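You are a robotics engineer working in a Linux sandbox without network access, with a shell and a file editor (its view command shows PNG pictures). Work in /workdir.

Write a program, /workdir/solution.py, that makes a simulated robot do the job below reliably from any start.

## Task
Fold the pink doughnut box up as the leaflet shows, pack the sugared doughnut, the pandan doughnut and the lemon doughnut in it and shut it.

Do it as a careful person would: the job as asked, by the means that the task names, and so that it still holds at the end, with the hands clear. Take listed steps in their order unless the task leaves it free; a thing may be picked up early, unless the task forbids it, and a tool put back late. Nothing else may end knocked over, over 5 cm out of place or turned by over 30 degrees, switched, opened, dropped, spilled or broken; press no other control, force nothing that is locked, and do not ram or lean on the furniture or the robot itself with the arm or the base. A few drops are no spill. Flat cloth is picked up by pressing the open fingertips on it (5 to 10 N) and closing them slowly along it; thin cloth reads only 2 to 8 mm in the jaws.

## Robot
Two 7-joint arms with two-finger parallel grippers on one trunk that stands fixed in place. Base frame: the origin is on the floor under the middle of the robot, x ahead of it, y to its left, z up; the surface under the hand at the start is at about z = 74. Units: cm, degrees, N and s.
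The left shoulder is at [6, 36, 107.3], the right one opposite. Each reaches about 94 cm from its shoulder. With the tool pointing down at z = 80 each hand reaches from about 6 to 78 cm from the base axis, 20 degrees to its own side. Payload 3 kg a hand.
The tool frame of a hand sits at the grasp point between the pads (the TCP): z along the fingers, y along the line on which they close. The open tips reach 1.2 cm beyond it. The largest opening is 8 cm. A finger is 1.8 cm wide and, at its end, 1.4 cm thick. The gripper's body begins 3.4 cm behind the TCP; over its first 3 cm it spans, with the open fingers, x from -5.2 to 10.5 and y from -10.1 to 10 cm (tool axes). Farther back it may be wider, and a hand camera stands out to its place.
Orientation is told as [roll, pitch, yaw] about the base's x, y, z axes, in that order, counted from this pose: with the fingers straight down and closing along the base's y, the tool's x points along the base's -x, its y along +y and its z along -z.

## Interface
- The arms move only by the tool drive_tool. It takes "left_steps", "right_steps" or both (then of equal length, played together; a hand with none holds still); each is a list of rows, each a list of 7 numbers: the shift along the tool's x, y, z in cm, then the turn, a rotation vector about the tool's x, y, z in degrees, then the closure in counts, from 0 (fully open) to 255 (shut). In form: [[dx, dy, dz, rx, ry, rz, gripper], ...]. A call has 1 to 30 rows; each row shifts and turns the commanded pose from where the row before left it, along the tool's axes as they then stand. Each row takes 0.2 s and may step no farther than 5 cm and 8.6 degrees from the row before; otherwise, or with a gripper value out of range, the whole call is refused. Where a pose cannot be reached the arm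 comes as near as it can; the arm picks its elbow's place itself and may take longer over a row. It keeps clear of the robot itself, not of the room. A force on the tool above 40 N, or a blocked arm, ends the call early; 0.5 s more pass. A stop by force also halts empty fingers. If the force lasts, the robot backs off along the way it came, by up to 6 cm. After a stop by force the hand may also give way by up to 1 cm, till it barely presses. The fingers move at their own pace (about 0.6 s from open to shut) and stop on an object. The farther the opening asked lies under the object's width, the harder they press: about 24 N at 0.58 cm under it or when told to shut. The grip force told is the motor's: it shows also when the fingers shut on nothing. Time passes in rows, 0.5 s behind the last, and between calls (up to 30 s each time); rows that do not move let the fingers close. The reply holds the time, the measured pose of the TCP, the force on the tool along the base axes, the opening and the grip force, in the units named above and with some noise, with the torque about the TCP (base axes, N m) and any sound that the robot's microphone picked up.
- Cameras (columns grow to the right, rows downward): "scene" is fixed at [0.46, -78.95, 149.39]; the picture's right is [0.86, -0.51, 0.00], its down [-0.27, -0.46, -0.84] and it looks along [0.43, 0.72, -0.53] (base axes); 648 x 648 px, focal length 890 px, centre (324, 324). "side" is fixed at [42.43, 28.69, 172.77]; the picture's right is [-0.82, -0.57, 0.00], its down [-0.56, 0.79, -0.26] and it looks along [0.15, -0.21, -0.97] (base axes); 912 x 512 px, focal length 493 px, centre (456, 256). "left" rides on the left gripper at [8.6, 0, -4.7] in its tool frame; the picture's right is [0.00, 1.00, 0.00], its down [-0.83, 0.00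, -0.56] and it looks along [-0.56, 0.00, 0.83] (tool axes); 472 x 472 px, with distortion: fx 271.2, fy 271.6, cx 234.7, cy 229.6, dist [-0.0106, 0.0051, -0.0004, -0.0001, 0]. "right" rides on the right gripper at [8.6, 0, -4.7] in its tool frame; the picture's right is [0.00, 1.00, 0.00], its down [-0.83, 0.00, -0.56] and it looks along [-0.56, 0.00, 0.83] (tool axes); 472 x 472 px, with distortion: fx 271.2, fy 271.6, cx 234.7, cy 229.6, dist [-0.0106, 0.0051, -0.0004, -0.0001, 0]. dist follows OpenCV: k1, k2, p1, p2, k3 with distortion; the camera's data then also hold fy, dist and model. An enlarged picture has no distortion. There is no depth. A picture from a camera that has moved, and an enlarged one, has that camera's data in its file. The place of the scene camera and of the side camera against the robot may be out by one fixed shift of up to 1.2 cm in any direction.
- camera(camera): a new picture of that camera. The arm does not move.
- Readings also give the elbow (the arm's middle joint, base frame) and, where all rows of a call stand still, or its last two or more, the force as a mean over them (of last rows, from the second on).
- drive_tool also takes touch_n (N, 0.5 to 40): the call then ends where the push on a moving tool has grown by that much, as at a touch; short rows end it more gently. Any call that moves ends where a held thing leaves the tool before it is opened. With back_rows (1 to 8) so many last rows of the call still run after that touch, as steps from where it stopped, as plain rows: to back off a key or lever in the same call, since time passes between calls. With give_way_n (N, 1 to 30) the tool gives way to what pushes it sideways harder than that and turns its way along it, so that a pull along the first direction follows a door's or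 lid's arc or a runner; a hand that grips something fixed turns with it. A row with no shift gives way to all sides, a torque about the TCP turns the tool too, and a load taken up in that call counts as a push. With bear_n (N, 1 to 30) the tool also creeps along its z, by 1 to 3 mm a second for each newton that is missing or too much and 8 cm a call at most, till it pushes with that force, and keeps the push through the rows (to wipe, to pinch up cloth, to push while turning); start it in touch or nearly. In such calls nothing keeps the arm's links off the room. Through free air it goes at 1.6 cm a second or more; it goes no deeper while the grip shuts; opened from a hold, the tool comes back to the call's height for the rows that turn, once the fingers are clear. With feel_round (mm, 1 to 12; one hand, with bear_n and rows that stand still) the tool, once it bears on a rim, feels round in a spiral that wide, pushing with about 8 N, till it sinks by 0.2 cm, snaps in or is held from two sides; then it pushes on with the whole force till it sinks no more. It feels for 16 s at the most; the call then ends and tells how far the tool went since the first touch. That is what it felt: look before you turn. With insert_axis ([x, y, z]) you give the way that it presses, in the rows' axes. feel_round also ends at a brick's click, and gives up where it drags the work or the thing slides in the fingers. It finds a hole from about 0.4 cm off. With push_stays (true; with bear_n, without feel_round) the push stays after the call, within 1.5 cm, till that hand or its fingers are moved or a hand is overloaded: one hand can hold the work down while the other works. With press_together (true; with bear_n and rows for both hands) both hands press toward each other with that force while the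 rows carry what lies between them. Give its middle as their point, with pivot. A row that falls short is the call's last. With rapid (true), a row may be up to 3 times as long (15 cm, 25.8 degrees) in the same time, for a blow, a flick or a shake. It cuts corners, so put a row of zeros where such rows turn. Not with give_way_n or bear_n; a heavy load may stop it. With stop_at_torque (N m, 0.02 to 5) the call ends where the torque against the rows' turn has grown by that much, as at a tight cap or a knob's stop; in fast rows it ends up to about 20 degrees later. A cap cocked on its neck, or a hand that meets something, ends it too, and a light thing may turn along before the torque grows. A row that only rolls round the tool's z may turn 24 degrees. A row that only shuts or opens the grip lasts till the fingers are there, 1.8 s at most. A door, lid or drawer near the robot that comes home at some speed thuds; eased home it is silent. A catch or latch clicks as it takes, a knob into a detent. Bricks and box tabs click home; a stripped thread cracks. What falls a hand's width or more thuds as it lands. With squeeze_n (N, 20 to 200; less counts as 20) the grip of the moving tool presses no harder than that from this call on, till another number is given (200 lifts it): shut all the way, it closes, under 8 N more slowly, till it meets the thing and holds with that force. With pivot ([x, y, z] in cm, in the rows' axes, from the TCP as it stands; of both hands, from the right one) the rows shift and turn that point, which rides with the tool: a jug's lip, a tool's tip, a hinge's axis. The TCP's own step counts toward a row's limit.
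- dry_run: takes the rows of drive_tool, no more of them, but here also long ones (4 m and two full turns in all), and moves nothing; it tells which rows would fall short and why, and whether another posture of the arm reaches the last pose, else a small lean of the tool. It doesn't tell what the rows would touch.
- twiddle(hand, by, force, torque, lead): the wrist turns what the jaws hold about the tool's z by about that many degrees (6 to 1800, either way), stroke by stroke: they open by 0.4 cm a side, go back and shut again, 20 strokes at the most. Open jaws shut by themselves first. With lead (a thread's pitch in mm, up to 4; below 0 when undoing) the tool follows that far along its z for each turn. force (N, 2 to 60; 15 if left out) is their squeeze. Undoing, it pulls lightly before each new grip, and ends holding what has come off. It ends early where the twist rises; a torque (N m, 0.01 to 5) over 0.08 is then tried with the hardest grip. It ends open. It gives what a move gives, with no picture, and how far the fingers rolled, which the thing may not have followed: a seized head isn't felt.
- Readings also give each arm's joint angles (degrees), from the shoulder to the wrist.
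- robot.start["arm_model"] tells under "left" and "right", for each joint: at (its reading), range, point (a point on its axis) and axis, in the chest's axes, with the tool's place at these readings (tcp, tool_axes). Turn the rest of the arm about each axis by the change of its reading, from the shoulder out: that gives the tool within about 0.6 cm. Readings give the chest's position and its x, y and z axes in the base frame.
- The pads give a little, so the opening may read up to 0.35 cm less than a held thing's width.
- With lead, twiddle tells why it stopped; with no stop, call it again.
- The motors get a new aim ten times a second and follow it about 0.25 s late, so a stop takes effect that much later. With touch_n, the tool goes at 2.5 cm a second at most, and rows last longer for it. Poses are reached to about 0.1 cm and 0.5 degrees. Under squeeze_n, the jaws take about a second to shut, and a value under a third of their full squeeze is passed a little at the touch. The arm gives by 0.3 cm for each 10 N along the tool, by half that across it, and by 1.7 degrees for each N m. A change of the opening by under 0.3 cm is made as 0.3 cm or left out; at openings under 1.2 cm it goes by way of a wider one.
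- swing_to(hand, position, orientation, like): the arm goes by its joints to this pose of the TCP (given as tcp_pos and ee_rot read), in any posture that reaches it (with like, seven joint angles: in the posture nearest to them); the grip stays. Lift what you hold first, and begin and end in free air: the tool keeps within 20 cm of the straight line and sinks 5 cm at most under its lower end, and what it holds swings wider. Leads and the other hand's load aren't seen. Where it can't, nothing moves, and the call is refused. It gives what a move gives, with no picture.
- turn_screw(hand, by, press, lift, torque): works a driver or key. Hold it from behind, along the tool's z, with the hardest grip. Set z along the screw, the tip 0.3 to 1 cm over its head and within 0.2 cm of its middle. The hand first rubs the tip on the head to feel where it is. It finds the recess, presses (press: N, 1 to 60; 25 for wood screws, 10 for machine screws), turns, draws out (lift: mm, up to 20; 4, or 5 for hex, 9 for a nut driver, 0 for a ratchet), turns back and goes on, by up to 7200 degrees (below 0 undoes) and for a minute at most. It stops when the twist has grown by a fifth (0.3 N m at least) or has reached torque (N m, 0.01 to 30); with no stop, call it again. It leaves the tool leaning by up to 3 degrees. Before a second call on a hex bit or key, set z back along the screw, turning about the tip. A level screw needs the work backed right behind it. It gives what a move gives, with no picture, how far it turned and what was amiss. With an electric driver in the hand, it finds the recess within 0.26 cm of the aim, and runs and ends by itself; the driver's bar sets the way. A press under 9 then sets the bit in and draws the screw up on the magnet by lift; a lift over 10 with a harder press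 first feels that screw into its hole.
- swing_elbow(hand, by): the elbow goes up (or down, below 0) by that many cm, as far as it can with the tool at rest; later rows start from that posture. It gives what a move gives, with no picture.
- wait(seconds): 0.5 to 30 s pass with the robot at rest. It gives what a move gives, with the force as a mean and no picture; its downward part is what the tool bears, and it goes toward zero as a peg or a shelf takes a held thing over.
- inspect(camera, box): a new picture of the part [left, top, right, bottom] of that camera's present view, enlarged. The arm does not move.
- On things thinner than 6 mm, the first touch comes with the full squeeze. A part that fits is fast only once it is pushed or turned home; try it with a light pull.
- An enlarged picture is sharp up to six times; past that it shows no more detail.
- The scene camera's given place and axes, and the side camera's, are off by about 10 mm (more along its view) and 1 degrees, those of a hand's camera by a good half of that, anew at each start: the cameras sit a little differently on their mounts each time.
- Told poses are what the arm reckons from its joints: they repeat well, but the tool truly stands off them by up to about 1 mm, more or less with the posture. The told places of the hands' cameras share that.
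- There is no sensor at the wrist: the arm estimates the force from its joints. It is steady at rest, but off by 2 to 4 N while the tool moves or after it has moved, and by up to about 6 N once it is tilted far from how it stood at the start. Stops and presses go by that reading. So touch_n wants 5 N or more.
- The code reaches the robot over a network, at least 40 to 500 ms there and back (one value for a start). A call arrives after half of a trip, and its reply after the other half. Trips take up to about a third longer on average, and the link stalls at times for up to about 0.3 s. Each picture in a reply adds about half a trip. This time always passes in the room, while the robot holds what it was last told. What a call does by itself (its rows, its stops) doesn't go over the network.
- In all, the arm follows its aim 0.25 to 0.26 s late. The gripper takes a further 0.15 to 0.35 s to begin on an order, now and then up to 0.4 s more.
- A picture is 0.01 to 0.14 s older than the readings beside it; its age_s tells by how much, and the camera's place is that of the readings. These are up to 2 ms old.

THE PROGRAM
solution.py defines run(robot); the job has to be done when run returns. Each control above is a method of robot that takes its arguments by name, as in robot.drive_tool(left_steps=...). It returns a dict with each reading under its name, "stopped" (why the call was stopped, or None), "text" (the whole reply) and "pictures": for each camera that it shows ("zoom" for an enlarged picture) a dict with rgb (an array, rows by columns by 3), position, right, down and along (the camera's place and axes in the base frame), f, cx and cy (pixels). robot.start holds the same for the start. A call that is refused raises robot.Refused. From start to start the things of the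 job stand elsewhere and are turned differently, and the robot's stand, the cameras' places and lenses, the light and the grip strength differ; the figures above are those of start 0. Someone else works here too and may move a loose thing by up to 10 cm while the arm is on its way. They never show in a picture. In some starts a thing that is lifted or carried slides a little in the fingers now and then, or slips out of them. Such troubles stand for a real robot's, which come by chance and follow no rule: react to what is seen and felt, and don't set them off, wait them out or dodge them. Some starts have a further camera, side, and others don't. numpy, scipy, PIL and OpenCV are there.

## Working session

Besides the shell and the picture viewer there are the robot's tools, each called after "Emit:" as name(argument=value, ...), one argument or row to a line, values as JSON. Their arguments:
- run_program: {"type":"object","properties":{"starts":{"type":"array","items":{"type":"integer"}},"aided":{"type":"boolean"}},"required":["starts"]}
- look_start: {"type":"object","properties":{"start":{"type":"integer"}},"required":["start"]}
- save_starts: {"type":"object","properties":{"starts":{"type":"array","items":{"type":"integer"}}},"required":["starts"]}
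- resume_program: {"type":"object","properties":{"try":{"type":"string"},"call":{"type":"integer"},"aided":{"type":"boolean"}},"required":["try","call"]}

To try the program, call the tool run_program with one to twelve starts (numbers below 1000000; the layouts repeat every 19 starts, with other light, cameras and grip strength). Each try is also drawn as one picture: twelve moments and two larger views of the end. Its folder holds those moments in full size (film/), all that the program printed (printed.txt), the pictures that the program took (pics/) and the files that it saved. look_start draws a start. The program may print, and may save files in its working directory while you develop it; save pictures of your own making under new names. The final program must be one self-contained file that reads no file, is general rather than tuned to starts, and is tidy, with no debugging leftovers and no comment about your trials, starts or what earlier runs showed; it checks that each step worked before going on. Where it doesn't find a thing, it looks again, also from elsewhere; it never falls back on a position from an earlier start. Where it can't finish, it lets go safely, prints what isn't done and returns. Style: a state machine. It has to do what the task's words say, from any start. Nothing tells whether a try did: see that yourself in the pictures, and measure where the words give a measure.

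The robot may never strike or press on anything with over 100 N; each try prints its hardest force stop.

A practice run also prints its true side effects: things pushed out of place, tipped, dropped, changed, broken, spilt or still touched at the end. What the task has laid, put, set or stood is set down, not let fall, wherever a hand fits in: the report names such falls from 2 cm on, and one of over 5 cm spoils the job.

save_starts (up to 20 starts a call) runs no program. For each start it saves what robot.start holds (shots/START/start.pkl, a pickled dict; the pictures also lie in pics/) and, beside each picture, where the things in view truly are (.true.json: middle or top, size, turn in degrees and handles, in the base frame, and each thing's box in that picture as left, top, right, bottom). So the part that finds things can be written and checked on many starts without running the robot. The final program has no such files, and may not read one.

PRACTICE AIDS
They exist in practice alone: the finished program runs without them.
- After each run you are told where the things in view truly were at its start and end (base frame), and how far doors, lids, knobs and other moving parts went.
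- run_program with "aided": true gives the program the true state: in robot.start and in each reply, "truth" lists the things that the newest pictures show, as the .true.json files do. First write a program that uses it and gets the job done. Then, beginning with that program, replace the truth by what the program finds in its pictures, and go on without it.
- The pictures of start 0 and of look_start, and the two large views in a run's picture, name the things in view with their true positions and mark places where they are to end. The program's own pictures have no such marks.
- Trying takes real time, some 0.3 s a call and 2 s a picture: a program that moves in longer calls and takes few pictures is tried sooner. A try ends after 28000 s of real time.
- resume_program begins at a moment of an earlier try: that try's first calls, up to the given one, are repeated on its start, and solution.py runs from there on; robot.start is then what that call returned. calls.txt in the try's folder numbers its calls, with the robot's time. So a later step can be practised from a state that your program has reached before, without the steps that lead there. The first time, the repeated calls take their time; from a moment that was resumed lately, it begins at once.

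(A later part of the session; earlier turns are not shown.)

```bash
cd /workdir; cat src/job.py; cat src/exp.py; cat src/dev.py
```

```text
# ---------------------------------------------------------------- the job
# What has to stay off the serving board in each place: (half length, front, back) in the box's frame.
FLAT_ZONE = ((25.5, -7, 7), (16.5, -8, 29))
FLAP_ZONE = ((27.5, -8.5, 8.5),)
BOX_ZONE = ((15, -6, 12),)
ATTEMPTS = 5
Place = namedtuple('Place', 'x y z lean')    # for a doughnut in the box: where the TCP lets go, and how the hand leans
PLACES = (Place(0, 1.6, 3.85, 8), Place(-4.15, -1.9, 3.7, 0), Place(4.15, -1.9, 3.7, 0))


def clearance(box, zone, points):
    x, y, _ = box.local(points).T
    return min(np.hypot(np.maximum(abs(x) - half, 0), y - np.clip(y, front, back)).min() for half, front, back in zone)


def apart(a, b):
    """How far the card of a box moves between two frames."""
    return np.linalg.norm(a.o - b.o) + abs(wrap(a.yaw - b.yaw)) / 4


class Job:
    """The state machine. A state acts, looks at what came of it and names the next state, or raises Trouble."""

    def __init__(self, robot):
        self.robot, self.H = robot, Hands(robot)
        self.eyes = Eyes(robot, self.H)
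        self.grip = None       # how the box is held, and by which hand
        self.moving = ()       # the panels that the present state works on
        self.heard = 0         # the clicks that were heard before the present wall was begun
        self.failures = Counter()

    @property
    def box(self):
        return self.eyes.box

    def run(self, state=('survey',)):
        while state:
            try:
                if self.failures[state]:
                    self.recover()
                state = getattr(self, state[0])(*state[1:])
            except (Trouble, self.robot.Refused) as trouble:
                self.failures[state] += 1
                print(f'{" ".join(state)}: {trouble}')
                if self.failures[state] >= ATTEMPTS:
                    return self.give_up(state)
        print('The box is folded, packed and shut.')

    def recover(self):
        """Clears the hands away and sees how things stand, if need be from elsewhere."""
        self.withdraw()
        if self.box:
            try:
                self.eyes.look(*self.moving)
            except Trouble:
                self.overview(0)
                self.eyes.look(*self.moving)
                self.post(*SIDE)

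    def give_up(self, state):
        try:
            self.withdraw()
        except (Trouble, self.robot.Refused) as trouble:
            print(f'The hands are not clear: {trouble}')
        print(f'Not done: {" ".join(state)} and all that comes after it.')

    # ------------------------------------------------------------ hands to and from the box
    def lookout(self, hand):
        """High over that end of the box and a little in front of it, with the camera looking along it."""
        return End(Frame(self.box.o, -90), hand).pose([21, -np.clip(self.box.o[0] - 37, 0, 6), 35], -25, width=8)

    def overview(self, y):
        self.H.move({h: [Pose(np.array([33, 10 + y - 18 * SIDE[h], TABLE + 38]), DOWNWARD, 8)] for h in SIDE})

    def post(self, *hands):
        """Sends hands that are free, or only press on the box, up to their lookouts."""
        H = self.H
        if self.grip and self.grip[1] in hands:
            self.grip = None
        H.move({h: [Pose(np.r_[H.aim[h].p[:2], max(H.aim[h].p[2], TABLE + 28)], H.aim[h].R), self.lookout(h)]
                for h in hands})
        for hand in hands:
            H.settle(hand)

    def let_go(self):
        H, hand, self.grip = self.H, self.grip[1], None
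        H.go(hand, H.shifted(hand, 0, max(3.5, H.width(hand))))
        H.go(hand, H.shifted(hand, -7.5 * H.aim[hand].R[:, 2]))
        return hand

    def release(self):
        if self.grip:
            self.post(self.let_go())

    def withdraw(self):
        """Takes both hands away from wherever they are; one that is hemmed in gets a second turn."""
        H, waiting = self.H, sorted(SIDE, key=lambda h: bool(self.grip) and h == self.grip[1])
        self.grip = None
        for hand in waiting:
            pinching = .1 < H.width(hand) < 2 and H.reply[hand + '_grip_force'] > 5
            if self.box and H.aim[hand].p[2] < TABLE + 27:
                with suppress(Trouble):
                    H.go(hand, H.shifted(hand, 0, 3.5 if pinching else None))
                    H.go(hand, H.shifted(hand, -8 * H.aim[hand].R[:, 2]), step=2)
        for hand in 2 * waiting if self.box else ():
            with suppress(Trouble):
                out = H.aim[hand].p[:2] - [0, 6 * SIDE[hand]] - SHOULDER[hand]
                spot = SHOULDER[hand] + unit(out) * np.clip(np.linalg.norm(out), 35, 70)
                H.go(hand, Pose(np.r_[spot, max(H.aim[hand].p[2], TABLE + 28)], H.aim[hand].R), self.lookout(hand))
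                H.settle(hand)
                waiting = [h for h in waiting if h != hand]
            if not waiting:
                break

    def approach(self, hand, way):
        """Brings a hand near along way(box), and again if the box has been moved in the meantime."""
        for _ in range(4):
            box, (high, *lower) = self.box, way(self.box)
            self.H.go(hand, high)
            self.H.settle(hand)
            self.H.go(hand, *lower)
            self.eyes.look()
            if apart(box, self.box) < 1.2:
                return
            self.post(hand)
        raise Trouble('the box does not stay in its place')

    def hold(self, kind, hand):
        """Has the other hand hold the box, in one of four ways, for work at this hand's end."""
        H, holder = self.H, OTHER[hand]
        if self.grip != (kind, holder):
            self.release()
            if kind == 'rim':
                self.approach(holder, lambda box: [rim_press(End(box, hand), z) for z in (16, 3)])
                H.press(holder, rim_press(End(self.box, hand)), 22, -self.box.R[:, 1])
            elif kind == 'side':
                self.approach(holder, lambda box: [side_grip(End(box, hand), *yz, 4.5) for yz in ((-10, 19), (-6, 5))])
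                pinch_side(H, End(self.box, hand))
            else:
                y = -11 if self.eyes.angles['back'] > 30 else -7.5
                self.approach(holder, lambda box: [front_grip(End(box, hand), kind == 'front', *yz, 7)
                                                   for yz in ((y, 22), (y, 12), (-7.5, 6))])
                pinch_front(H, End(self.box, hand), kind == 'front')
                self.eyes.angles['front'] = 90
            self.grip = kind, holder
            self.eyes.look()
        return End(self.box, hand)

    def tow(self, x, y, yaw, zone):
        """Tows the box by its front wall to the first place left of (x, y) that it can reach clear of the board."""
        self.release()
        self.find_doughnuts()
        start, doughnuts = self.box, list(self.eyes.doughnuts.values())
        needed = min(7.7, clearance(start, zone, doughnuts) - .2)
        yaw = start.yaw + wrap(yaw - start.yaw)
        for y in np.arange(y, y + 30, .5):
            goal, turn = Frame([x, y, TABLE], yaw), Frame([min(x, start.o[0]), y, TABLE], start.yaw)
            passed = [Frame(a.o + k * (b.o - a.o), a.yaw + k * (b.yaw - a.yaw))
                      for a, b in ((start, turn), (turn, goal)) for k in np.linspace(0, 1, 15)]
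            if clearance(goal, zone, doughnuts) > 7.7 and all(clearance(f, zone, doughnuts) > needed for f in passed):
                break
        if apart(start, goal) > 3:
            cramped = min(np.hypot(*(f.world([5, -8, 0])[:2] - SHOULDER['left'])) for f in (start, goal)) < 29
            idle = 'left' if cramped else 'right'
            aside, grips = self.lookout(idle), [f.world([5, -8, 0])[1] * SIDE[idle] for f in (start, turn, goal)]
            aside.p[1] = SIDE[idle] * (min(grips) - 20)
            self.H.go(idle, aside)
            E = self.hold('tow', idle)
            self.H.go(E.other, *[front_grip(End(f, E.hand), False) for f in (turn, goal)], step=1.5, turn=5)
            self.eyes.box = goal
            self.release()
            self.eyes.look()
            if apart(self.box, goal) > 3:
                raise Trouble('the box has not come along')

    def verify(self, least, **expected):
        """Looks at the panels that were just folded."""
        self.eyes.expect(**expected)
        self.eyes.look(*expected)
        for panel in expected:
            if self.eyes.angles[panel] < least:
                raise Trouble(f'the panel "{panel}" stands at {self.eyes.angles[panel]:.0f} degrees')

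    # ------------------------------------------------------------ doughnuts
    def hover(self, x, y, height):
        H = self.H
        H.go('right', raised(H.aim['right'], max(0, TABLE + 26 - H.aim['right'].p[2])),
             Pose(np.array([np.clip(x, 36, 62), min(y, 18), TABLE + height]), DOWNWARD, 7.5))
        H.settle('right')

    def find_doughnuts(self):
        """Looks over the table on the right till all three doughnuts are in one picture."""
        first = np.mean(list(self.eyes.doughnuts.values()) or [[50, -12, 0]], axis=0)[:2] - [10, 0]
        for x, y in (first, (33, -8), (46, -20), (46, 0), (33, -26), (56, -12)):
            self.hover(x, min(y, self.H.aim['left'].p[1] - 32), 36)
            if self.eyes.find_doughnuts():
                return self.post('right')
        raise Trouble('the three doughnuts are not to be seen')

    def seek(self, name):
        """Looks for a doughnut from over its last place, then from farther round."""
        last, box = self.eyes.doughnuts[name][:2], self.box.o[:2]
        for x, y in (last - [8, 0], box - [6, 8], box - [8, 22], last - [14, 12], last - [-2, 12], box - [16, 0]):
            self.hover(x, y, 28)
            if any(self.eyes.find_doughnut(name, hand) for hand in ('right', 'left')):
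                return
        raise Trouble(f'the {name} doughnut is nowhere to be seen')

    def free_place(self):
        """The first place in the box that no doughnut lies on."""
        inside = [self.box.local(p) for name, p in self.eyes.doughnuts.items() if self.eyes.packed(name)]
        return max(PLACES, key=lambda place: min([4.6] + [np.hypot(*(p[:2] - place[:2])) for p in inside]))

    def grip_bearing(self, name):
        """The hand's turn that keeps its fingers off the other doughnuts and its body off the box."""
        spot, others = self.eyes.doughnuts[name], [p for n, p in self.eyes.doughnuts.items() if n != name]

        def room(turn):
            across = np.outer([-1, 1], [-sin(turn), cos(turn), 0])
            fingers = min(np.hypot(*(spot + 4.5 * a - p)[:2]) for a in across for p in others) - 3.4
            return min(.5, fingers, clearance(self.box, ((11, -6, 12),), spot + 10 * across) - 3)
        return max((0, 20, -20, 40, -40, 60, -60, 80), key=room) - 90

    def take(self, name, lean):
        H, eyes = self.H, self.eyes

        def over(height):
            return Frame(eyes.doughnuts[name], bearing).pose([0, 0, height], -90, lean)
        for height in (12, 6):
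            for _ in range(4):
                spot, bearing = eyes.doughnuts[name], self.grip_bearing(name)
                H.go('right', over(height))
                if not eyes.find_doughnut(name, 'right'):
                    raise Trouble(f'the {name} doughnut is no longer in its place')
                if np.linalg.norm(eyes.doughnuts[name] - spot) < .7:
                    break
        H.go('right', over(4), over(.8), step=2)
        grip_doughnut(H, over(.8))
        H.go('right', over(5), step=1.5)
        return over(1)

    def set_back(self, pose):
        """A doughnut that is still in the fingers goes back to where it was taken from."""
        H = self.H
        if holds_doughnut(H):
            height = max(H.aim['right'].p[2], TABLE + 11.5)
            H.go('right', raised(H.aim['right'], height - H.aim['right'].p[2]), raised(pose, height - pose.p[2]), pose, step=2)
            H.go('right', *[pose._replace(width=6.5)] * 3)

    def put(self, name, place):
        H, eyes = self.H, self.eyes
        x, y, z, lean = place

        def over(y, z, width=None, x=x):
            return self.box.pose([x, y, z], -90, lean, width=width)

        def carry(*poses, step):
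            H.go('right', *poses, step=step)
            if not holds_doughnut(H):
                raise Trouble(f'the {name} doughnut has slipped out of the fingers')
        carry(over(-4, 7.5, x=23), step=2.5)
        eyes.look()
        carry(over(-4, 11.5, x=22), over(-4, 11.5), step=2.5)
        eyes.look()
        front = min(y, -.5)
        H.go('right', over(front, 11), over(front, z + 2), over(min(y, .5), z + .5), over(y, z), step=1)
        H.go('right', *[over(y, z, 5.8)] * 3)
        eyes.doughnuts[name] = self.box.world([x, y, 1.35])
        H.go('right', over(min(y, .5), z + 1), over(front, z + 4), over(front, 14, 7.5), step=2)
        H.go('right', self.box.pose([x + 6, -4, 26], -90, width=8))
        if not eyes.find_doughnut(name, 'left') or not eyes.packed(name):
            raise Trouble(f'the {name} doughnut is not in the box')

    # ------------------------------------------------------------ the states
    def survey(self):
        H, eyes = self.H, self.eyes
        for y in (0, 14, -14):
            self.overview(y)
            views = eyes.views()
            if eyes.find_blank(views):
                break
        else:
            raise Trouble('the flat box is nowhere to be seen')
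        middle = Frame(self.box.world([0, 5, 0]), -90)
        H.move({h: [End(middle, h).pose([16, -8, 25], -45)] for h in SIDE})
        views += eyes.views()
        self.post(*SIDE)
        views += eyes.views()
        if len(views) < 5 or not eyes.find_blank(views):
            raise Trouble('the pictures of the flat box do not agree')
        self.find_doughnuts()
        eyes.far = free_depth(views, eyes.state(), eyes.doughnuts.values())
        return 'raise_front',

    def at_front(self, on_base):
        """One hand presses on the blank, on its base or behind it, while the other comes round to the front wall.
        Gives that hand, the wall's hinge and the way that the hand came."""
        hand = 'right' if np.hypot(*(self.box.world([0, -20, 0])[:2] - SHOULDER['right'])) < 78 else 'left'
        k = SIDE[hand]
        turn = np.clip(90 - k * (self.box.yaw + 90), 45, 90)
        spot = (0, 2.3 + 4.7 * sin(turn), 90 + k * turn) if on_base else (-4 * k, 9.5, 90 + 45 * k)
        self.approach(OTHER[hand], lambda box: [presser(box, *spot, z) for z in (20, 4)])
        self.H.press(OTHER[hand], presser(self.box, *spot), 24, self.box.R[:, 1])
        self.grip = 'press', OTHER[hand]
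        hinge = self.box.child(3 * k, -5.65, -90)
        aside = Frame(self.box.world([0, -14, 0]), np.clip(self.box.yaw, -120, -60))
        way = [Pose(aside.world(p), hinge.pose([0, 0, 0], 0).R, 0) for p in ([24 * k, 2, 22], [14 * k, -2, 11])]
        self.H.go(hand, *way)
        return hand, hinge, way

    def raise_front(self):
        self.moving = 'front',
        if self.eyes.angles['front'] < 12:
            hand, hinge, way = self.at_front(on_base=True)
            lift_front(self.H, hand, hinge)
            self.H.go(hand, *way[::-1])
            self.post(*SIDE)
            self.verify(12, front=25)
        return 'front_wall',

    def front_wall(self):
        hand, hinge, way = self.at_front(on_base=False)
        crease_front(self.H, hand, hinge, int(np.clip(self.eyes.angles['front'] - 5, 15, 60)))
        self.H.go(hand, *way[::-1])
        self.post(*SIDE)
        self.verify(80, front=87)
        return 'turn_blank',

    def turn_blank(self):
        self.tow(np.clip(self.eyes.far - 41, 37, 52), 16, -45, FLAT_ZONE)
        return 'back_wall',

    def back_wall(self):
        H, self.moving = self.H, ('back', 'lid')
        self.approach('right', lambda box: [presser(box, 20, 0, 0, z) for z in (22, 4)])
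        H.press('right', presser(self.box, 20, 0, 0), 20, -self.box.R[:, 1])
        self.grip = 'press', 'right'
        fold_back(H, self.box, self.eyes.angles['back'])
        self.post(*SIDE)
        self.eyes.expect(lid=4, tuck=0, **{f'{hand} {panel}': angle for hand in SIDE
                                           for panel, angle in (('front ear', -3), ('back ear', -10), ('wing', 0))})
        self.verify(76, back=86)
        return 'square_blank',

    def square_blank(self):
        self.tow(np.clip(self.eyes.far - 25, 47, 51), 20, -90, FLAP_ZONE)
        return 'ears', 'right'

    def ears(self, hand):
        self.moving = hand + ' front ear', hand + ' back ear'
        E, angles = self.hold('front', hand), self.eyes.angles
        if angles[hand + ' front ear'] < 65:
            fold_front_ear(self.H, E)
        if angles[hand + ' back ear'] < 65:
            fold_back_ear(self.H, E)
        self.post(hand)
        self.verify(65, **{hand + ' front ear': 88, hand + ' back ear': 85})
        return ('ears', 'left') if hand == 'right' else ('raise_flap', 'left')

    def raise_flap(self, hand):
        self.moving = hand + ' outer',
        if self.eyes.angles[hand + ' outer'] < 22:
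            lift_flap(self.H, self.hold('front', hand))
            self.post(hand)
            self.verify(22, **{hand + ' outer': 35})
        return 'side_wall', hand

    def double_wall(self, hand):
        """Rolls the side flap over the ears and presses its tabs into the base."""
        H, E, angles = self.H, self.hold('front', hand), self.eyes.angles
        outer, top, inner = (f'{hand} {panel}' for panel in ('outer', 'top', 'inner'))
        rolled = angles[top] + angles[inner] > 45
        self.moving = (outer,) if rolled else (outer, top, inner)
        if rolled:
            stand_rolled_flap(H, E, angles[outer])
        else:
            if hand == 'right' and angles['lid'] > -4:
                tip_lid(H, E, angles['lid'])
                angles['lid'] = -8
            stand_flap(H, E)
        if hand == 'left':
            self.let_go()
            prop_back(H, E, angles['back'], angles['lid'])
        if not rolled:
            roll_flap(H, E)
        self.eyes.lock(**{top: 90, inner: 90})
        self.moving = outer,
        for _ in range(3):
            work_wall(H, E, CLAMP)
            if not self.grip:
                leave_back(H, E)
                pinch_front(H, E, True)
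                self.grip = 'front', E.other
            if H.width(hand) < 1.3:
                push_home(H, E)
            if H.heard == self.heard:
                work_wall(H, E, EASE)
            if H.heard > self.heard:
                angles.update(front=90, back=90)
                return leave_wall(H, E)
        unroll_flap(H, E)

    def side_wall(self, hand):
        H, outer = self.H, hand + ' outer'
        if self.eyes.angles[outer] < 78:
            self.heard = H.heard
        if H.heard == self.heard:
            self.double_wall(hand)
            self.post(hand)
        self.verify(78, **{outer: 90})
        if H.heard == self.heard and self.failures['side_wall', hand] < 2:
            raise Trouble('the tabs have not clicked into their slots')
        self.eyes.lock(front=90, back=90, **{outer: 90, hand + ' front ear': 90, hand + ' back ear': 90})
        return ('raise_flap', 'right') if hand == 'left' else ('bring_near',)

    def bring_near(self):
        if self.box.o[1] > 24:
            self.tow(np.clip(self.eyes.far - 25, 47, 50), 20, -90, BOX_ZONE)
        return 'wing', 'right'

    def wing(self, hand):
        self.moving = hand + ' wing',
        fold_wing(self.H, self.hold('front' if hand == 'right' else 'side', hand), self.eyes.angles['lid'])
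        self.post(hand)
        self.verify(84, **{hand + ' wing': 92})
        return ('wing', 'left') if hand == 'right' else ('tuck',)

    def tuck(self):
        angles, self.moving = self.eyes.angles, ('lid', 'tuck')
        fold_tuck(self.H, self.hold('side', 'left'), angles['lid'], angles['tuck'])
        self.post('left')
        angles.update(lid=-38, tuck=77)
        self.moving = 'lid',
        self.release()
        self.eyes.look('lid')
        if angles['tuck'] < 62 or angles['lid'] > -24:
            raise Trouble('the tuck flap is not creased or the lid is not wide open')
        return 'pack', DOUGHNUTS[0]

    def pack(self, name):
        self.seek(name)
        if not self.eyes.packed(name):
            place = self.free_place()
            taken = self.take(name, place.lean)
            try:
                self.put(name, place)
            except Trouble:
                self.set_back(taken)
                raise
        return ('shut',) if name == DOUGHNUTS[-1] else ('pack', DOUGHNUTS[DOUGHNUTS.index(name) + 1])

    def shut(self):
        self.post('right')
        self.eyes.look('lid')
        angles = self.eyes.angles
        shut_lid(self.H, self.hold('rim', 'left'), angles['lid'], angles['tuck'])
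        self.post('left')
        self.eyes.expect(lid=90, tuck=90)
        self.release()
        self.H.wait(20)
        self.verify(80, lid=90)


def run(robot):
    Job(robot).run()


VARIANT = [0]
def lift_front(H, hand, hinge):
    v = VARIANT[0]
    lift = Lift(hinge, 6.5)
    H.go(hand, raised(lift.ready(), 3), lift.ready())
    lift.walk(H, hand)
    def at(h):
        x = np.sqrt(6.5 ** 2 - h ** 2) - lift.push
        k = ramp(h, .7, 1, 1.4, 0) if v < 2 else ramp(h, 1.4, 1, 2.4, 0)
        return lift.corner(-1, x, h + .2, -lift.YAW * k, lift.ROLL * k, ramp(h, .6, 0, 1.8, 27) if v == 0 else ramp(h, .5, 0, 1.25, 27), .55)
    log('STEP variant', v, 'walk', true_angles().get('front'), np.round(H.force(hand) @ hinge.R, 1))
    for a in (6, 7.5, 9, 11, 13, 15, 17, 19, 22, 25):
        H.go(hand, at(6.5 * sin(a)))
        b = KNOWN['pink doughnut box']
        log('STEP', a, 'front', true_angles().get('front'), 'F', np.round(H.force(hand) @ hinge.R, 0), 'lag', np.round((H.pose(hand).p - H.aim[hand].p) @ hinge.R, 2), 'box', np.round(hinge.local(b['centre'])[0], 2), 'P', np.round(H.force(OTHER[hand]) @ hinge.R, 0))
    raise Late
def START(job):
    job.survey()
    VARIANT[0] = int(round(job.H.reply['clock'] * 100)) % 3
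    job.raise_front()


# ---------------------------------------------------------------- development only
import sys, pickle, time
np.set_printoptions(precision=2, suppress=True, linewidth=200)
LOG = open('log.txt', 'w')
_print = print
def log(*a): _print(*a, file=LOG, flush=True)
def print(*a): _print(*a); log('PRINT', *a)
def panel_name(n):
    return n.replace('pink doughnut box ', '').replace('lid wing', 'wing').replace('wall top', 'top').replace(' wall', '').replace(' flap', '')
def short(n): return n.replace('right ', 'R').replace('left ', 'L').replace(' ear', 'E')

class Late(Exception): pass
KNOWN = {}; SHOTS = []; JOB = []
def true_box(z=74.):
    t = KNOWN['pink doughnut box']
    return Frame([t['centre'][0], t['centre'][1], z], t['yaw'])
def true_angles(): return {panel_name(n): t['now'] for n, t in KNOWN.items() if 'now' in t}
class Spy:
    def __init__(s, r):
        s.r = r; s.start = r.start; s.Refused = r.Refused; s.n = 0; s.last = {}; s.note(r.start); s.t0 = time.time()
    def note(s, rep):
        for t in rep.get('truth', []): KNOWN[t['name']] = dict(t, call=s.n)
    def __getattr__(s, k):
        f = getattr(s.r, k)
        def g(*a, **kw):
            rep = f(*a, **kw); s.n += 1; s.note(rep)
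            if rep.get('clock', 0) > 1900: raise Late
            names, fr = [], sys._getframe(1)
            while fr and fr.f_code.co_name != 'run':
                if fr.f_code.co_name not in ('go', 'move', 'wait', 'views', 'carry', '<listcomp>'): names.append(fr.f_code.co_name)
                fr = fr.f_back
            tag = '/'.join(names[::-1][:3])
            if k == 'camera':
                SHOTS.append(dict(n=s.n, tag=tag, hand=kw['camera'], known={a: dict(b) for a, b in KNOWN.items()}, pose=tuple(JOB[0].H.pose(kw['camera']))[:2] if kw['camera'] in SIDE else None,
                                  cam={a: b for a, b in rep['pictures'][kw['camera']].items() if a != 'rgb'}))
                pickle.dump(SHOTS, open('shots.pkl', 'wb'))
            if k in ('drive_tool', 'wait', 'swing_to') and 'read' not in tag: s.state(rep, tag + '*' * (k == 'swing_to'), [h for h in SIDE if h + '_steps' in kw or kw.get('hand') == h])
            odd = [l for l in rep['text'].split('\n') if k != 'dry_run' and ('short' in l or 'sound' in l or 'heard' in l or 'microphone' in l or l.startswith('stopped'))]
            if odd: log('   !', s.n, ' '.join(odd)[:200])
            return rep
        return g
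    def state(s, rep, tag, hands):
        f = lambda v, k: ','.join(f'{x:.{k}f}' for x in v)
        F = JOB[0].box or Frame([0, 0, 0], 0); A = true_angles()
        ch = {n: a for n, a in A.items() if abs(a - s.last.get(n, 0)) >= 2}; s.last.update(ch)
        b = KNOWN.get('pink doughnut box')
        bs = f"box({f(F.local(b['centre']), 1)})y{wrap(b['yaw'] - F.yaw):.0f}" + (f"t{b['tilt']}" if b['tilt'] else '') + ('' if b['call'] == s.n else '?') if b else ''
        hs = ' '.join(f"{h[0].upper()}({f(F.local(rep[h + '_tcp_pos']), 2 if 'lift' in tag or 'feel' in tag else 1)})F({f(np.array(rep[h + '_wrist_force']) @ F.R, 0)})w{rep[h + '_grip_width']:.1f}J({f(rep[h + '_joint angles'], 0)})" for h in hands)
        log(f"{s.n} {tag} t{rep['clock']:.0f} {hs} {bs}", ' '.join(f'{short(n)}={a:.0f}' for n, a in sorted(ch.items())))
NET = False
_look, _refine, _find = Eyes.look, refine, Eyes.find_doughnut
QS = []
def refine(*a):
    q = _refine(*a); QS.append(round(q, 2)); return q
def look(s, *unknown):
    QS.clear(); before = s.state(), set(s.loose), dict(s.errors); failed = None
    try: _look(s, *unknown)
    except Trouble as t: failed = t
    SHOTS[-1].update(before=before, unknown=unknown); pickle.dump(SHOTS, open('shots.pkl', 'wb'))
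    if not KNOWN:
        log('   look', s.box.o[:2], round(s.box.yaw, 1), QS, {short(n): round(s.angles[n]) for n in unknown})
    else:
        T, A = true_box(), true_angles(); d = T.local(s.box.o)[:2]; dy = wrap(s.box.yaw - T.yaw)
        off = {n: a for n, a in A.items() if abs(a - s.angles[n]) > 9 and n in s.loose}
        net = NET and (failed or abs(d).max() > .8 or abs(dy) > 3 or any(abs(A.get(n, 0) - s.angles[n]) > 12 for n in unknown))
        log('   look', d, round(dy, 1), QS, *[f'{short(n)}={s.angles[n]:.0f}/{A.get(n, 0):.0f}' for n in {*unknown, *off}], 'NET' if net else '')
        if net: s.box = T; s.angles.update({n: a for n, a in A.items() if n in s.loose}); failed = None
    if failed: raise failed
def find_doughnut(s, name, hand):
    seen = _find(s, name, hand)
    log('   doughnut', name, seen, s.box.local(s.doughnuts[name]), s.doughnuts[name] - KNOWN[name + ' doughnut']['centre'] if KNOWN else ''); return seen
Eyes.look, Eyes.find_doughnut = look, find_doughnut
def run(robot):
    spy = Spy(robot); job = Job(spy); JOB.append(job)
    with suppress(Late): job.run(*START(job))
    log('real seconds', time.time() - spy.t0, 'cpu', time.process_time())
def START(job): return ()
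```

```bash
cd /workdir; cat src/eyes.py; diff src_080/core.py src/core.py; diff src_080/job.py src/job.py; diff src_080/moves.py src/moves.py; diff src_080/eyes.py src/eyes.py; ls runs | tail -30
```

```text
# ---------------------------------------------------------------- the box's panels
TABLE, HALF = 74., .125    # the table's height and half the card's thickness


def panels():
    """name: (parent, a point on the hinge, the hinge's axis, outline), all in the flat blank."""
    def strip(x0, x1, y0, y1):
        return [(x0, y0), (x1, y0), (x1, y1), (x0, y1)]
    ear = [(10.5, 11.95), (13.3, 11.75), (15.75, 10.35), (15.75, 6.4), (15.35, 6), (10.5, 6)]
    wing = [(9.7, 22.45), (15.3, 20.45), (15.3, 17.05), (13.3, 14.4), (12.3, 13.4), (10.7, 12.55), (9.7, 12.4)]
    tuck = [(9.27, 23.11), (9.27, 26.6), (8.57, 28.3), (6.87, 29)]
    found = {'base': (None, (0, 0), (1, 0), strip(-10.82, 10.82, -5.65, 5.65)),
             'front': ('base', (0, -5.65), (-1, 0), strip(-10.5, 10.5, -5.65, -12.15)),
             'back': ('base', (0, 5.65), (1, 0), strip(-10.5, 10.5, 5.65, 12.16)),
             'lid': ('back', (0, 12.16), (1, 0), strip(-9.7, 9.7, 12.16, 23.11)),
             'tuck': ('lid', (0, 23.11), (1, 0), tuck + [(-x, y) for x, y in tuck[::-1]])}
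    for hand, k in SIDE.items():
        for name, parent, outline in (('front ear', 'front', [(x, -y) for x, y in ear]), ('back ear', 'back', ear),
                                      ('wing', 'lid', wing), ('outer', 'base', strip(10.82, 17.34, -5.8, 5.8)),
                                      ('top', hand + ' outer', strip(17.34, 18, -5.4, 5.4)),
                                      ('inner', hand + ' top', [(18, -5.4), (24.4, -5.1), (24.4, 5.1), (18, 5.4)])):
            found[f'{hand} {name}'] = parent, (k * outline[0][0], 0), (0, -k), [(k * x, y) for x, y in outline]
    return found


PANELS = panels()
OWNER = np.array([i for i, panel in enumerate(PANELS.values()) for _ in panel[3]])
CORNERS = np.array([(x, y, HALF) for panel in PANELS.values() for x, y in panel[3]])
OUTLINES = {name: np.flatnonzero(OWNER == i) for i, name in enumerate(PANELS)}
NEXT = np.concatenate([np.roll(outline, -1) for outline in OUTLINES.values()])


def shape(state):
    """The corners of all panels and their normals in the base frame. A state holds x, y, yaw and the panels' angles."""
    placed = {None: (cv2.Rodrigues(UP * np.radians(state['yaw']))[0], np.array([state['x'], state['y'], TABLE]))}
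    for name, (parent, point, axis, _) in PANELS.items():
        R, origin = placed[parent]
        turn = R @ cv2.Rodrigues(np.radians(state[name]) * np.array([*axis, 0.]))[0]
        placed[name] = turn, origin + (R - turn) @ [*point, HALF]
    R, origin = (np.array([placed[name][i] for name in PANELS])[OWNER] for i in (0, 1))
    return np.einsum('nij,nj->ni', R, CORNERS) + origin, R[:, :, 2]


# ---------------------------------------------------------------- pictures
def blurred(image, sigma):
    return cv2.GaussianBlur(image.astype(np.float32), (0, 0), sigma)


def sample(image, uv):
    """The picture's values at these places, and 0 outside it."""
    rows = uv.astype(np.float32).reshape(len(uv), -1, 2)
    return cv2.remap(image, rows, None, cv2.INTER_LINEAR).reshape(uv.shape[:-1] + image.shape[2:])


class View:
    """A picture from a hand's camera, sorted by colour. Colours are taken against the table's own green."""

    def __init__(self, hand, picture):
        self.hand, self.error = hand, np.zeros(6)
        self.place, self.axes = np.array(picture['position']), np.array([picture[k] for k in ('right', 'down', 'along')])
        self.K = np.array([[picture['f'], 0, picture['cx']], [0, picture.get('fy', picture['f']), picture['cy']], [0, 0, 1]])
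        self.rgb = blurred(cv2.undistort(picture['rgb'], self.K, np.array(picture.get('dist', np.zeros(5)))), .7) + 4
        red, green, blue = np.log(self.rgb).transpose(2, 0, 1)
        red, blue, light = red - green, blue - green, self.rgb.max(2) / np.percentile(self.rgb.max(2), 70)
        greenest = (light > .4) & (red < np.percentile(red[light > .4], 30))
        self.red, self.blue = red - np.median(red[greenest]), blue - np.median(blue[greenest])
        self.table = ((np.hypot(self.red, self.blue) < .075) & (light > .25)).astype(np.float32)
        self.pink = ((abs(self.red - .56) < .34) & (self.blue > .03 + .06 * self.red) & (light > .15)).astype(np.float32)
        self.worth = cv2.resize(1.25 * self.pink - .75 * self.table - .25, None, None, .5, .5, cv2.INTER_AREA)
        closed = cv2.morphologyEx(self.red, cv2.MORPH_CLOSE, np.ones((7, 7)))
        self.cut = blurred(np.clip(closed - self.red - .04, 0, .2) * cv2.morphologyEx(self.pink, cv2.MORPH_CLOSE, np.ones((7, 7))), 1)
        self.rim, self.outward = self.find_rim()

    def find_rim(self):
        """The points where pink card borders on the table, and the directions out of the card there."""
        border = self.pink - cv2.erode(self.pink, np.array([[0, 1, 0], [1, 1, 1], [0, 1, 0]], np.uint8))
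        points = np.argwhere(border)[::2, ::-1].astype(float)
        if not len(points):
            return points, points
        outward = -sample(np.dstack(np.gradient(blurred(self.pink, 1.5))[::-1]), points)
        outward /= np.linalg.norm(outward, axis=1, keepdims=True) + 1e-6
        across = points[:, None] + np.arange(-2, 4.1, .5)[:, None] * outward[:, None]
        excess = sample(self.rgb[..., 1] * np.expm1(self.red), across)
        good = (sample(self.pink, across[:, 0]) > .9) & (sample(self.table, across[:, -1]) > .9)
        inside = np.clip(excess[good] / excess[good, :4].mean(1, keepdims=True), 0, 1).sum(1) / 2 - 2.25
        return points[good] + inside[:, None] * outward[good], outward[good]

    def camera(self):
        """Its place and axes, corrected for the way it sits on its mount."""
        return self.place + self.error[:3] @ self.axes, cv2.Rodrigues(np.radians(self.error[3:]))[0] @ self.axes

    def project(self, points):
        place, axes = self.camera()
        seen = (points - place) @ axes.T @ self.K.T
        return seen[..., :2] / np.maximum(seen[..., 2:], 1)

    def ground(self, uv, z=TABLE):
        place, axes = self.camera()
        rays = np.c_[uv, np.ones(len(uv))] @ np.linalg.inv(self.K).T @ axes
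        return place + rays * (z - place[2]) / np.minimum(rays[:, 2:], -.05)

    def outline(self, corners, normals):
        """Where the corners of those faces show that are turned to the camera."""
        facing = np.sign(np.sum(normals * (self.place - corners), axis=1, keepdims=True))
        return self.project(corners + HALF * facing * normals)

    def cover(self, uv, shrink=1):
        mask, fixed = np.zeros([n // shrink for n in self.pink.shape], np.uint8), (16 * ((uv + .5) / shrink - .5)).astype(np.int32)
        for outline in OUTLINES.values():
            cv2.fillPoly(mask, [fixed[outline]], 1, shift=4)
        return mask

    def match(self, uv, within):
        """Pairs the points of the rim with the nearest edges on the outside of the drawn box."""
        along = uv[NEXT] - uv
        length = np.linalg.norm(along, axis=1) + 1e-6
        part = np.clip(np.sum((self.rim[:, None] - uv) * along, axis=2) / length ** 2, 0, 1)
        foot = uv + part[..., None] * along
        covered = sample(self.cover(uv), foot + 2.5 * self.outward[:, None])
        gap = np.linalg.norm(self.rim[:, None] - foot, axis=2)
        gap[(covered > 0) | (abs(self.outward @ along.T) > .5 * length) | (length < 3)] = np.inf
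        near = gap.min(1) < within
        return self.rim[near], gap.argmin(1)[near]


# ---------------------------------------------------------------- fitting the panels to pictures
PLACE = ('x', 'y', 'yaw')


def overlap(views, state):
    """Pink inside the drawn box counts for a state, table inside it against."""
    solid = shape(state)
    return sum(cv2.mean(v.worth * v.cover(v.outline(*solid), 2))[0] * v.worth.size for v in views)


def climb(views, state, step):
    """Shifts and turns the box in ever smaller steps for as long as it overlaps better."""
    best = overlap(views, state)
    while step > .3:
        tries = [{**state, key: state[key] + k * step * size} for key, size in zip(PLACE, (1, 1, 4)) for k in (-1, 1)]
        scores = [overlap(views, s) for s in tries]
        if max(scores) > best:
            best, state = max(scores), tries[np.argmax(scores)]
        else:
            step /= 2
    return best, state


def search(views, state):
    """Tries the box in all turns on the two largest patches of pink card."""
    view = max(views, key=lambda v: len(v.rim))
    count, patches, _, middles = cv2.connectedComponentsWithStats(view.pink.astype(np.uint8))
    rims = np.bincount(sample(patches.astype(np.float32), np.round(view.rim - 2 * view.outward)).astype(int), minlength=count)
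    starts = []
    for patch in np.argsort(-rims[1:])[:2] + 1:
        for yaw in range(-180, 180, 20):
            middle = shape({**state, 'x': 0, 'y': 0, 'yaw': yaw})[0].mean(0)
            x, y, _ = view.ground(middles[patch][None], middle[2])[0] - middle
            starts.append({**state, 'x': x, 'y': y, 'yaw': yaw})
    starts.sort(key=lambda s: -overlap(views, s))
    return max((climb(views, s, 4) for s in [state] + starts[:10]), key=lambda tried: tried[0])[1]


def scan(views, state, panel):
    """The panel's angle that best explains the pink areas and the sharp cut edges in the pictures."""
    edges, parts = OUTLINES[panel][:-1], np.linspace(.05, .95, 10)[:, None, None]

    def score(angle):
        trial = {**state, panel: angle}
        solid = shape(trial)
        length = np.linalg.norm(solid[0][NEXT[edges]] - solid[0][edges], axis=1)
        points = solid[0][edges] + parts * (solid[0][NEXT[edges]] - solid[0][edges])
        sharp = sum(sample(v.cut, v.project(points)).mean(0) @ length for v in views)
        return overlap(views, trial) + 40 * sharp - .15 * abs(angle - state[panel])
    return max(np.arange({'lid': -63, 'front': 0, 'back': 0}.get(panel, -12), 112, 3.), key=score)


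def refine(views, state, slack, errors, reach=12):
    """Least squares between rims and edges. slack tells how far each value of the state is free to go;
    errors are those of the cameras, which are adjusted too where slack names their hand."""
    keys, hands = [k for k in slack if k in state], [h for h in SIDE if h in slack]
    scale = np.r_[[slack[k] for k in keys], np.repeat([slack[h] for h in hands], 6)]
    first, x = np.array([state[k] for k in keys]), np.zeros(len(scale))

    def outlines(x):
        state.update(zip(keys, first + (x * scale)[:len(keys)]))
        errors.update(zip(hands, (x * scale)[len(keys):].reshape(-1, 6)))
        solid = shape(state)
        for view in views:
            view.error = errors[view.hand]
        return [view.outline(*solid) for view in views]

    def misses(x):
        found = []
        for uv, (points, edges) in zip(outlines(x), pairs):
            (u, v), (du, dv) = (points - uv[edges]).T, (uv[NEXT[edges]] - uv[edges]).T
            found.append((u * dv - v * du) / np.hypot(du, dv))
        return np.concatenate(found)
    for within in np.r_[np.geomspace(reach, 2.5, 6), 2.5]:
        pairs = [view.match(uv, within) for view, uv in zip(views, outlines(x))]
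        miss = misses(x)
        slope = np.array([(misses(x + 1e-3 * step) - miss) / 1e-3 for step in np.eye(len(x))])
        weighted = slope / (1 + (3 * miss / within) ** 2) / 2
        x = x - np.linalg.solve(weighted @ slope.T + np.eye(len(x)), weighted @ miss + x)
    return sum(len(view.match(uv, 1.5)[0]) for view, uv in zip(views, outlines(x))) / sum(len(view.rim) for view in views)


# ---------------------------------------------------------------- doughnuts and free table
DOUGHNUTS = ('sugared', 'pandan', 'lemon')
Ring = namedtuple('Ring', 'p pale')


def level_grid(x, y, z):
    return np.stack(np.broadcast_arrays(x[:, None], y, z), -1)


def find_rings(view):
    """Doughnuts show as dark holes in evenly lit rings of dough. They lie on the board, on the table or in the box."""
    grid, near = level_grid(np.arange(15, 90, .12), np.arange(-60, 60, .12), TABLE + 2.6), np.arange(-14, 15) * .12
    hole = np.interp(np.hypot(near[:, None], near), [.5, 1.3], [0, 1]).astype(np.float32)
    fit = np.pad(cv2.matchTemplate(np.log(sample(view.rgb[..., 0], view.project(grid)) + 4), hole, cv2.TM_CCOEFF_NORMED), 14)
    peaks = (fit > .77) & (fit == cv2.dilate(fit, np.ones((31, 31))))
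    circle, rings = np.array([[cos(a), sin(a), 0] for a in range(0, 360, 15)]), []
    for p in grid[peaks][np.argsort(-fit[peaks])]:
        middle, dough = view.project(p[None]), view.project(p + 1.7 * circle)
        red, blue = (np.median(sample(colour, dough)) for colour in (view.red, view.blue))
        dim, lit = np.percentile(np.log(sample(view.rgb[..., 0], dough) + 4), [12, 88])
        deep = dim - np.log(sample(view.rgb[..., 0], middle)[0] + 4) > .34
        steep = unit(view.place - p)[2] > cos(57)
        if deep and steep and red > .15 and blue < .02 and red + blue > .3 * (lit - dim) - .18:
            around = view.project(p + 3.6 * circle - UP)
            under = .25 if sample(view.pink, around).mean() > .4 else 0 if sample(view.table, around).mean() > .7 else 1.2
            rings.append(Ring(view.ground(middle, TABLE + under + 1.7)[0] - .6 * UP, blue > -.17))
    return rings


def free_depth(views, state, doughnuts):
    """How far ahead the table is free in the strip where the box is worked on."""
    x = np.arange(50, 95, .5)
    grid = level_grid(x, np.arange(5, 48, .5), TABLE)
    free = sum(sample(v.table + cv2.dilate(v.cover(v.outline(*shape(state))), np.ones((15, 15))), v.project(grid)) for v in views) > .5
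    free |= np.min([np.linalg.norm(grid - p, axis=2) for p in doughnuts], axis=0) < 11
    taken = cv2.morphologyEx(np.uint8(~free), cv2.MORPH_OPEN, np.ones((7, 7))).any(1)
    return x[np.argmax(taken)] if taken.any() else x[-1]


class Eyes:
    """What the hands' cameras know of the box and the doughnuts."""

    def __init__(self, robot, H):
        self.robot, self.H, self.errors = robot, H, {hand: np.zeros(6) for hand in SIDE}
        self.box, self.angles, self.far, self.doughnuts = None, dict.fromkeys(PANELS, 0.), None, {}
        self.loose = set()    # the panels that neither lie on the table nor are held by others

    def view(self, hand):
        view = View(hand, self.robot.camera(camera=hand)['pictures'][hand])
        view.error = self.errors[hand]
        return view

    def views(self):
        """Pictures of the box from the hands that are high enough to see it whole."""
        views = [self.view(hand) for hand in SIDE if self.H.pose(hand).p[2] > TABLE + 20]
        return [view for view in views if len(view.rim) > 20]

    def state(self):
        box = self.box or Frame([0, 0, TABLE], 0)
        return {**self.angles, 'x': box.o[0], 'y': box.o[1], 'yaw': box.yaw}

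    def accept(self, state):
        self.box = Frame([state['x'], state['y'], TABLE], wrap(state['yaw']))
        self.angles.update({name: state[name] for name in PANELS})

    def expect(self, **angles):
        self.angles.update(angles)
        self.loose.update(angles)

    def lock(self, **angles):
        self.angles.update(angles)
        self.loose.difference_update(angles)

    def find_blank(self, views):
        """Finds the flat blank anywhere in these pictures and, by its known shape, how the cameras sit."""
        if not views:
            return False
        state, errors = search(views, self.state()), {}
        found = refine(views, state, {'x': 3, 'y': 3, 'yaw': 10, 'left': .6, 'right': .6}, errors) > .75
        if found:
            self.errors = errors
            self.accept(state)
        return found

    def fit(self, views, state, unknown, reach):
        for panel in 2 * unknown:
            state[panel] = scan(views, state, panel)
        slack = {'x': 2, 'y': 2, 'yaw': 8, **dict.fromkeys(sorted(self.loose), 4)}
        return refine(views, state, slack, self.errors, reach), state

    def guesses(self, views, unknown):
        """Fits that give up ever more of what was expected."""
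        loose = [name for name in PANELS if name in self.loose]
        yield self.fit(views, self.state(), unknown, 6)
        yield self.fit(views, climb(views, self.state(), 2)[1], unknown, 10)
        yield self.fit(views, self.state(), loose, 6)
        found = search(views, self.state())
        yield self.fit(views, dict(found), unknown, 10)
        yield self.fit(views, found, loose, 10)

    def look(self, *unknown):
        """Finds the box again, and the angles of these panels."""
        self.loose.update(unknown)
        views, best, found = self.views(), .5, None
        for quality, state in self.guesses(views, unknown) if views else ():
            if quality > best + .03:
                best, found = quality, state
            if best > .8:
                break
        if not found:
            raise Trouble('the box is not to be seen as it should be')
        self.accept(found)

    def find_doughnuts(self):
        """Finds all three in one picture: the sugared one is pale, the glazed ones follow it along the board."""
        rings = find_rings(self.view('right'))
        pale, glazed = [r.p for r in rings if r.pale][:1], [r.p for r in rings if not r.pale][:2]
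        if len(pale + glazed) < 3:
            return False
        self.doughnuts = dict(zip(DOUGHNUTS, pale + sorted(glazed, key=lambda p: np.linalg.norm(p - pale[0]))))
        return True

    def find_doughnut(self, name, hand):
        """Finds it again: it is the nearest one that is not in another one's place, and of its kind if there is
        such a one. Upside down, all kinds look alike."""
        last, others = self.doughnuts[name], [p for other, p in self.doughnuts.items() if other != name]
        rings = [r for r in find_rings(self.view(hand)) if min(np.linalg.norm(r.p - p) for p in others) > 2.5]
        if rings:
            self.doughnuts[name] = min(rings, key=lambda r: (r.pale != (name == DOUGHNUTS[0]), np.linalg.norm(r.p - last))).p
        return bool(rings)

    def packed(self, name):
        return all(abs(self.box.local(self.doughnuts[name])) < [9, 4.5, 3])
194,195c194,196
<     def press(self, hand, pose, force):
<         """Comes down on the pose from just above it and bears on with about that force."""
---
>     def press(self, hand, pose, force, push):
>         """Comes down on the pose from just above it and bears on with about that force. It also braces against
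>         the direction of the other hand's coming push, so that the card does not slip on the table."""
197c198
<         idle = self.force(hand)[2]
---
>         wanted = self.force(hand) + force * UP + 3.5 * push
199,202c200,203
<         for _ in range(3):
<             missing = force - (self.force(hand)[2] - idle)
<             if abs(missing) > 3:
<                 self.go(hand, self.shifted(hand, -UP * np.clip(missing / 40, -.3, .3)), step=.15)
---
>         for _ in range(5):
>             missing = wanted - self.force(hand)
>             if np.linalg.norm(missing) > 3.5:
>                 self.go(hand, self.shifted(hand, -np.clip(missing / [30, 30, 40], -.3, .3)), step=.15)
137c137
<                 H.press(holder, rim_press(End(self.box, hand)), 22)
---
>                 H.press(holder, rim_press(End(self.box, hand)), 22, -self.box.R[:, 1])
305c305
<         self.H.press(OTHER[hand], presser(self.box, *spot), 24)
---
>         self.H.press(OTHER[hand], presser(self.box, *spot), 24, self.box.R[:, 1])
338c338
<         H.press('right', presser(self.box, 20, 0, 0), 20)
---
>         H.press('right', presser(self.box, 20, 0, 0), 20, -self.box.R[:, 1])
080_start198
080_start199
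080_start200
080_start203
080_start204
080_start205
080_start208
081_start131
081_start132
081_start133
081_start144
081_start190
081_start192
081_start199
081_start205
082_start132
082_start133
082_start192
082_start198
082_start199
082_start205
083_start129
083_start132
083_start133
083_start134
083_start192
083_start195
083_start198
083_start199
083_start205
```

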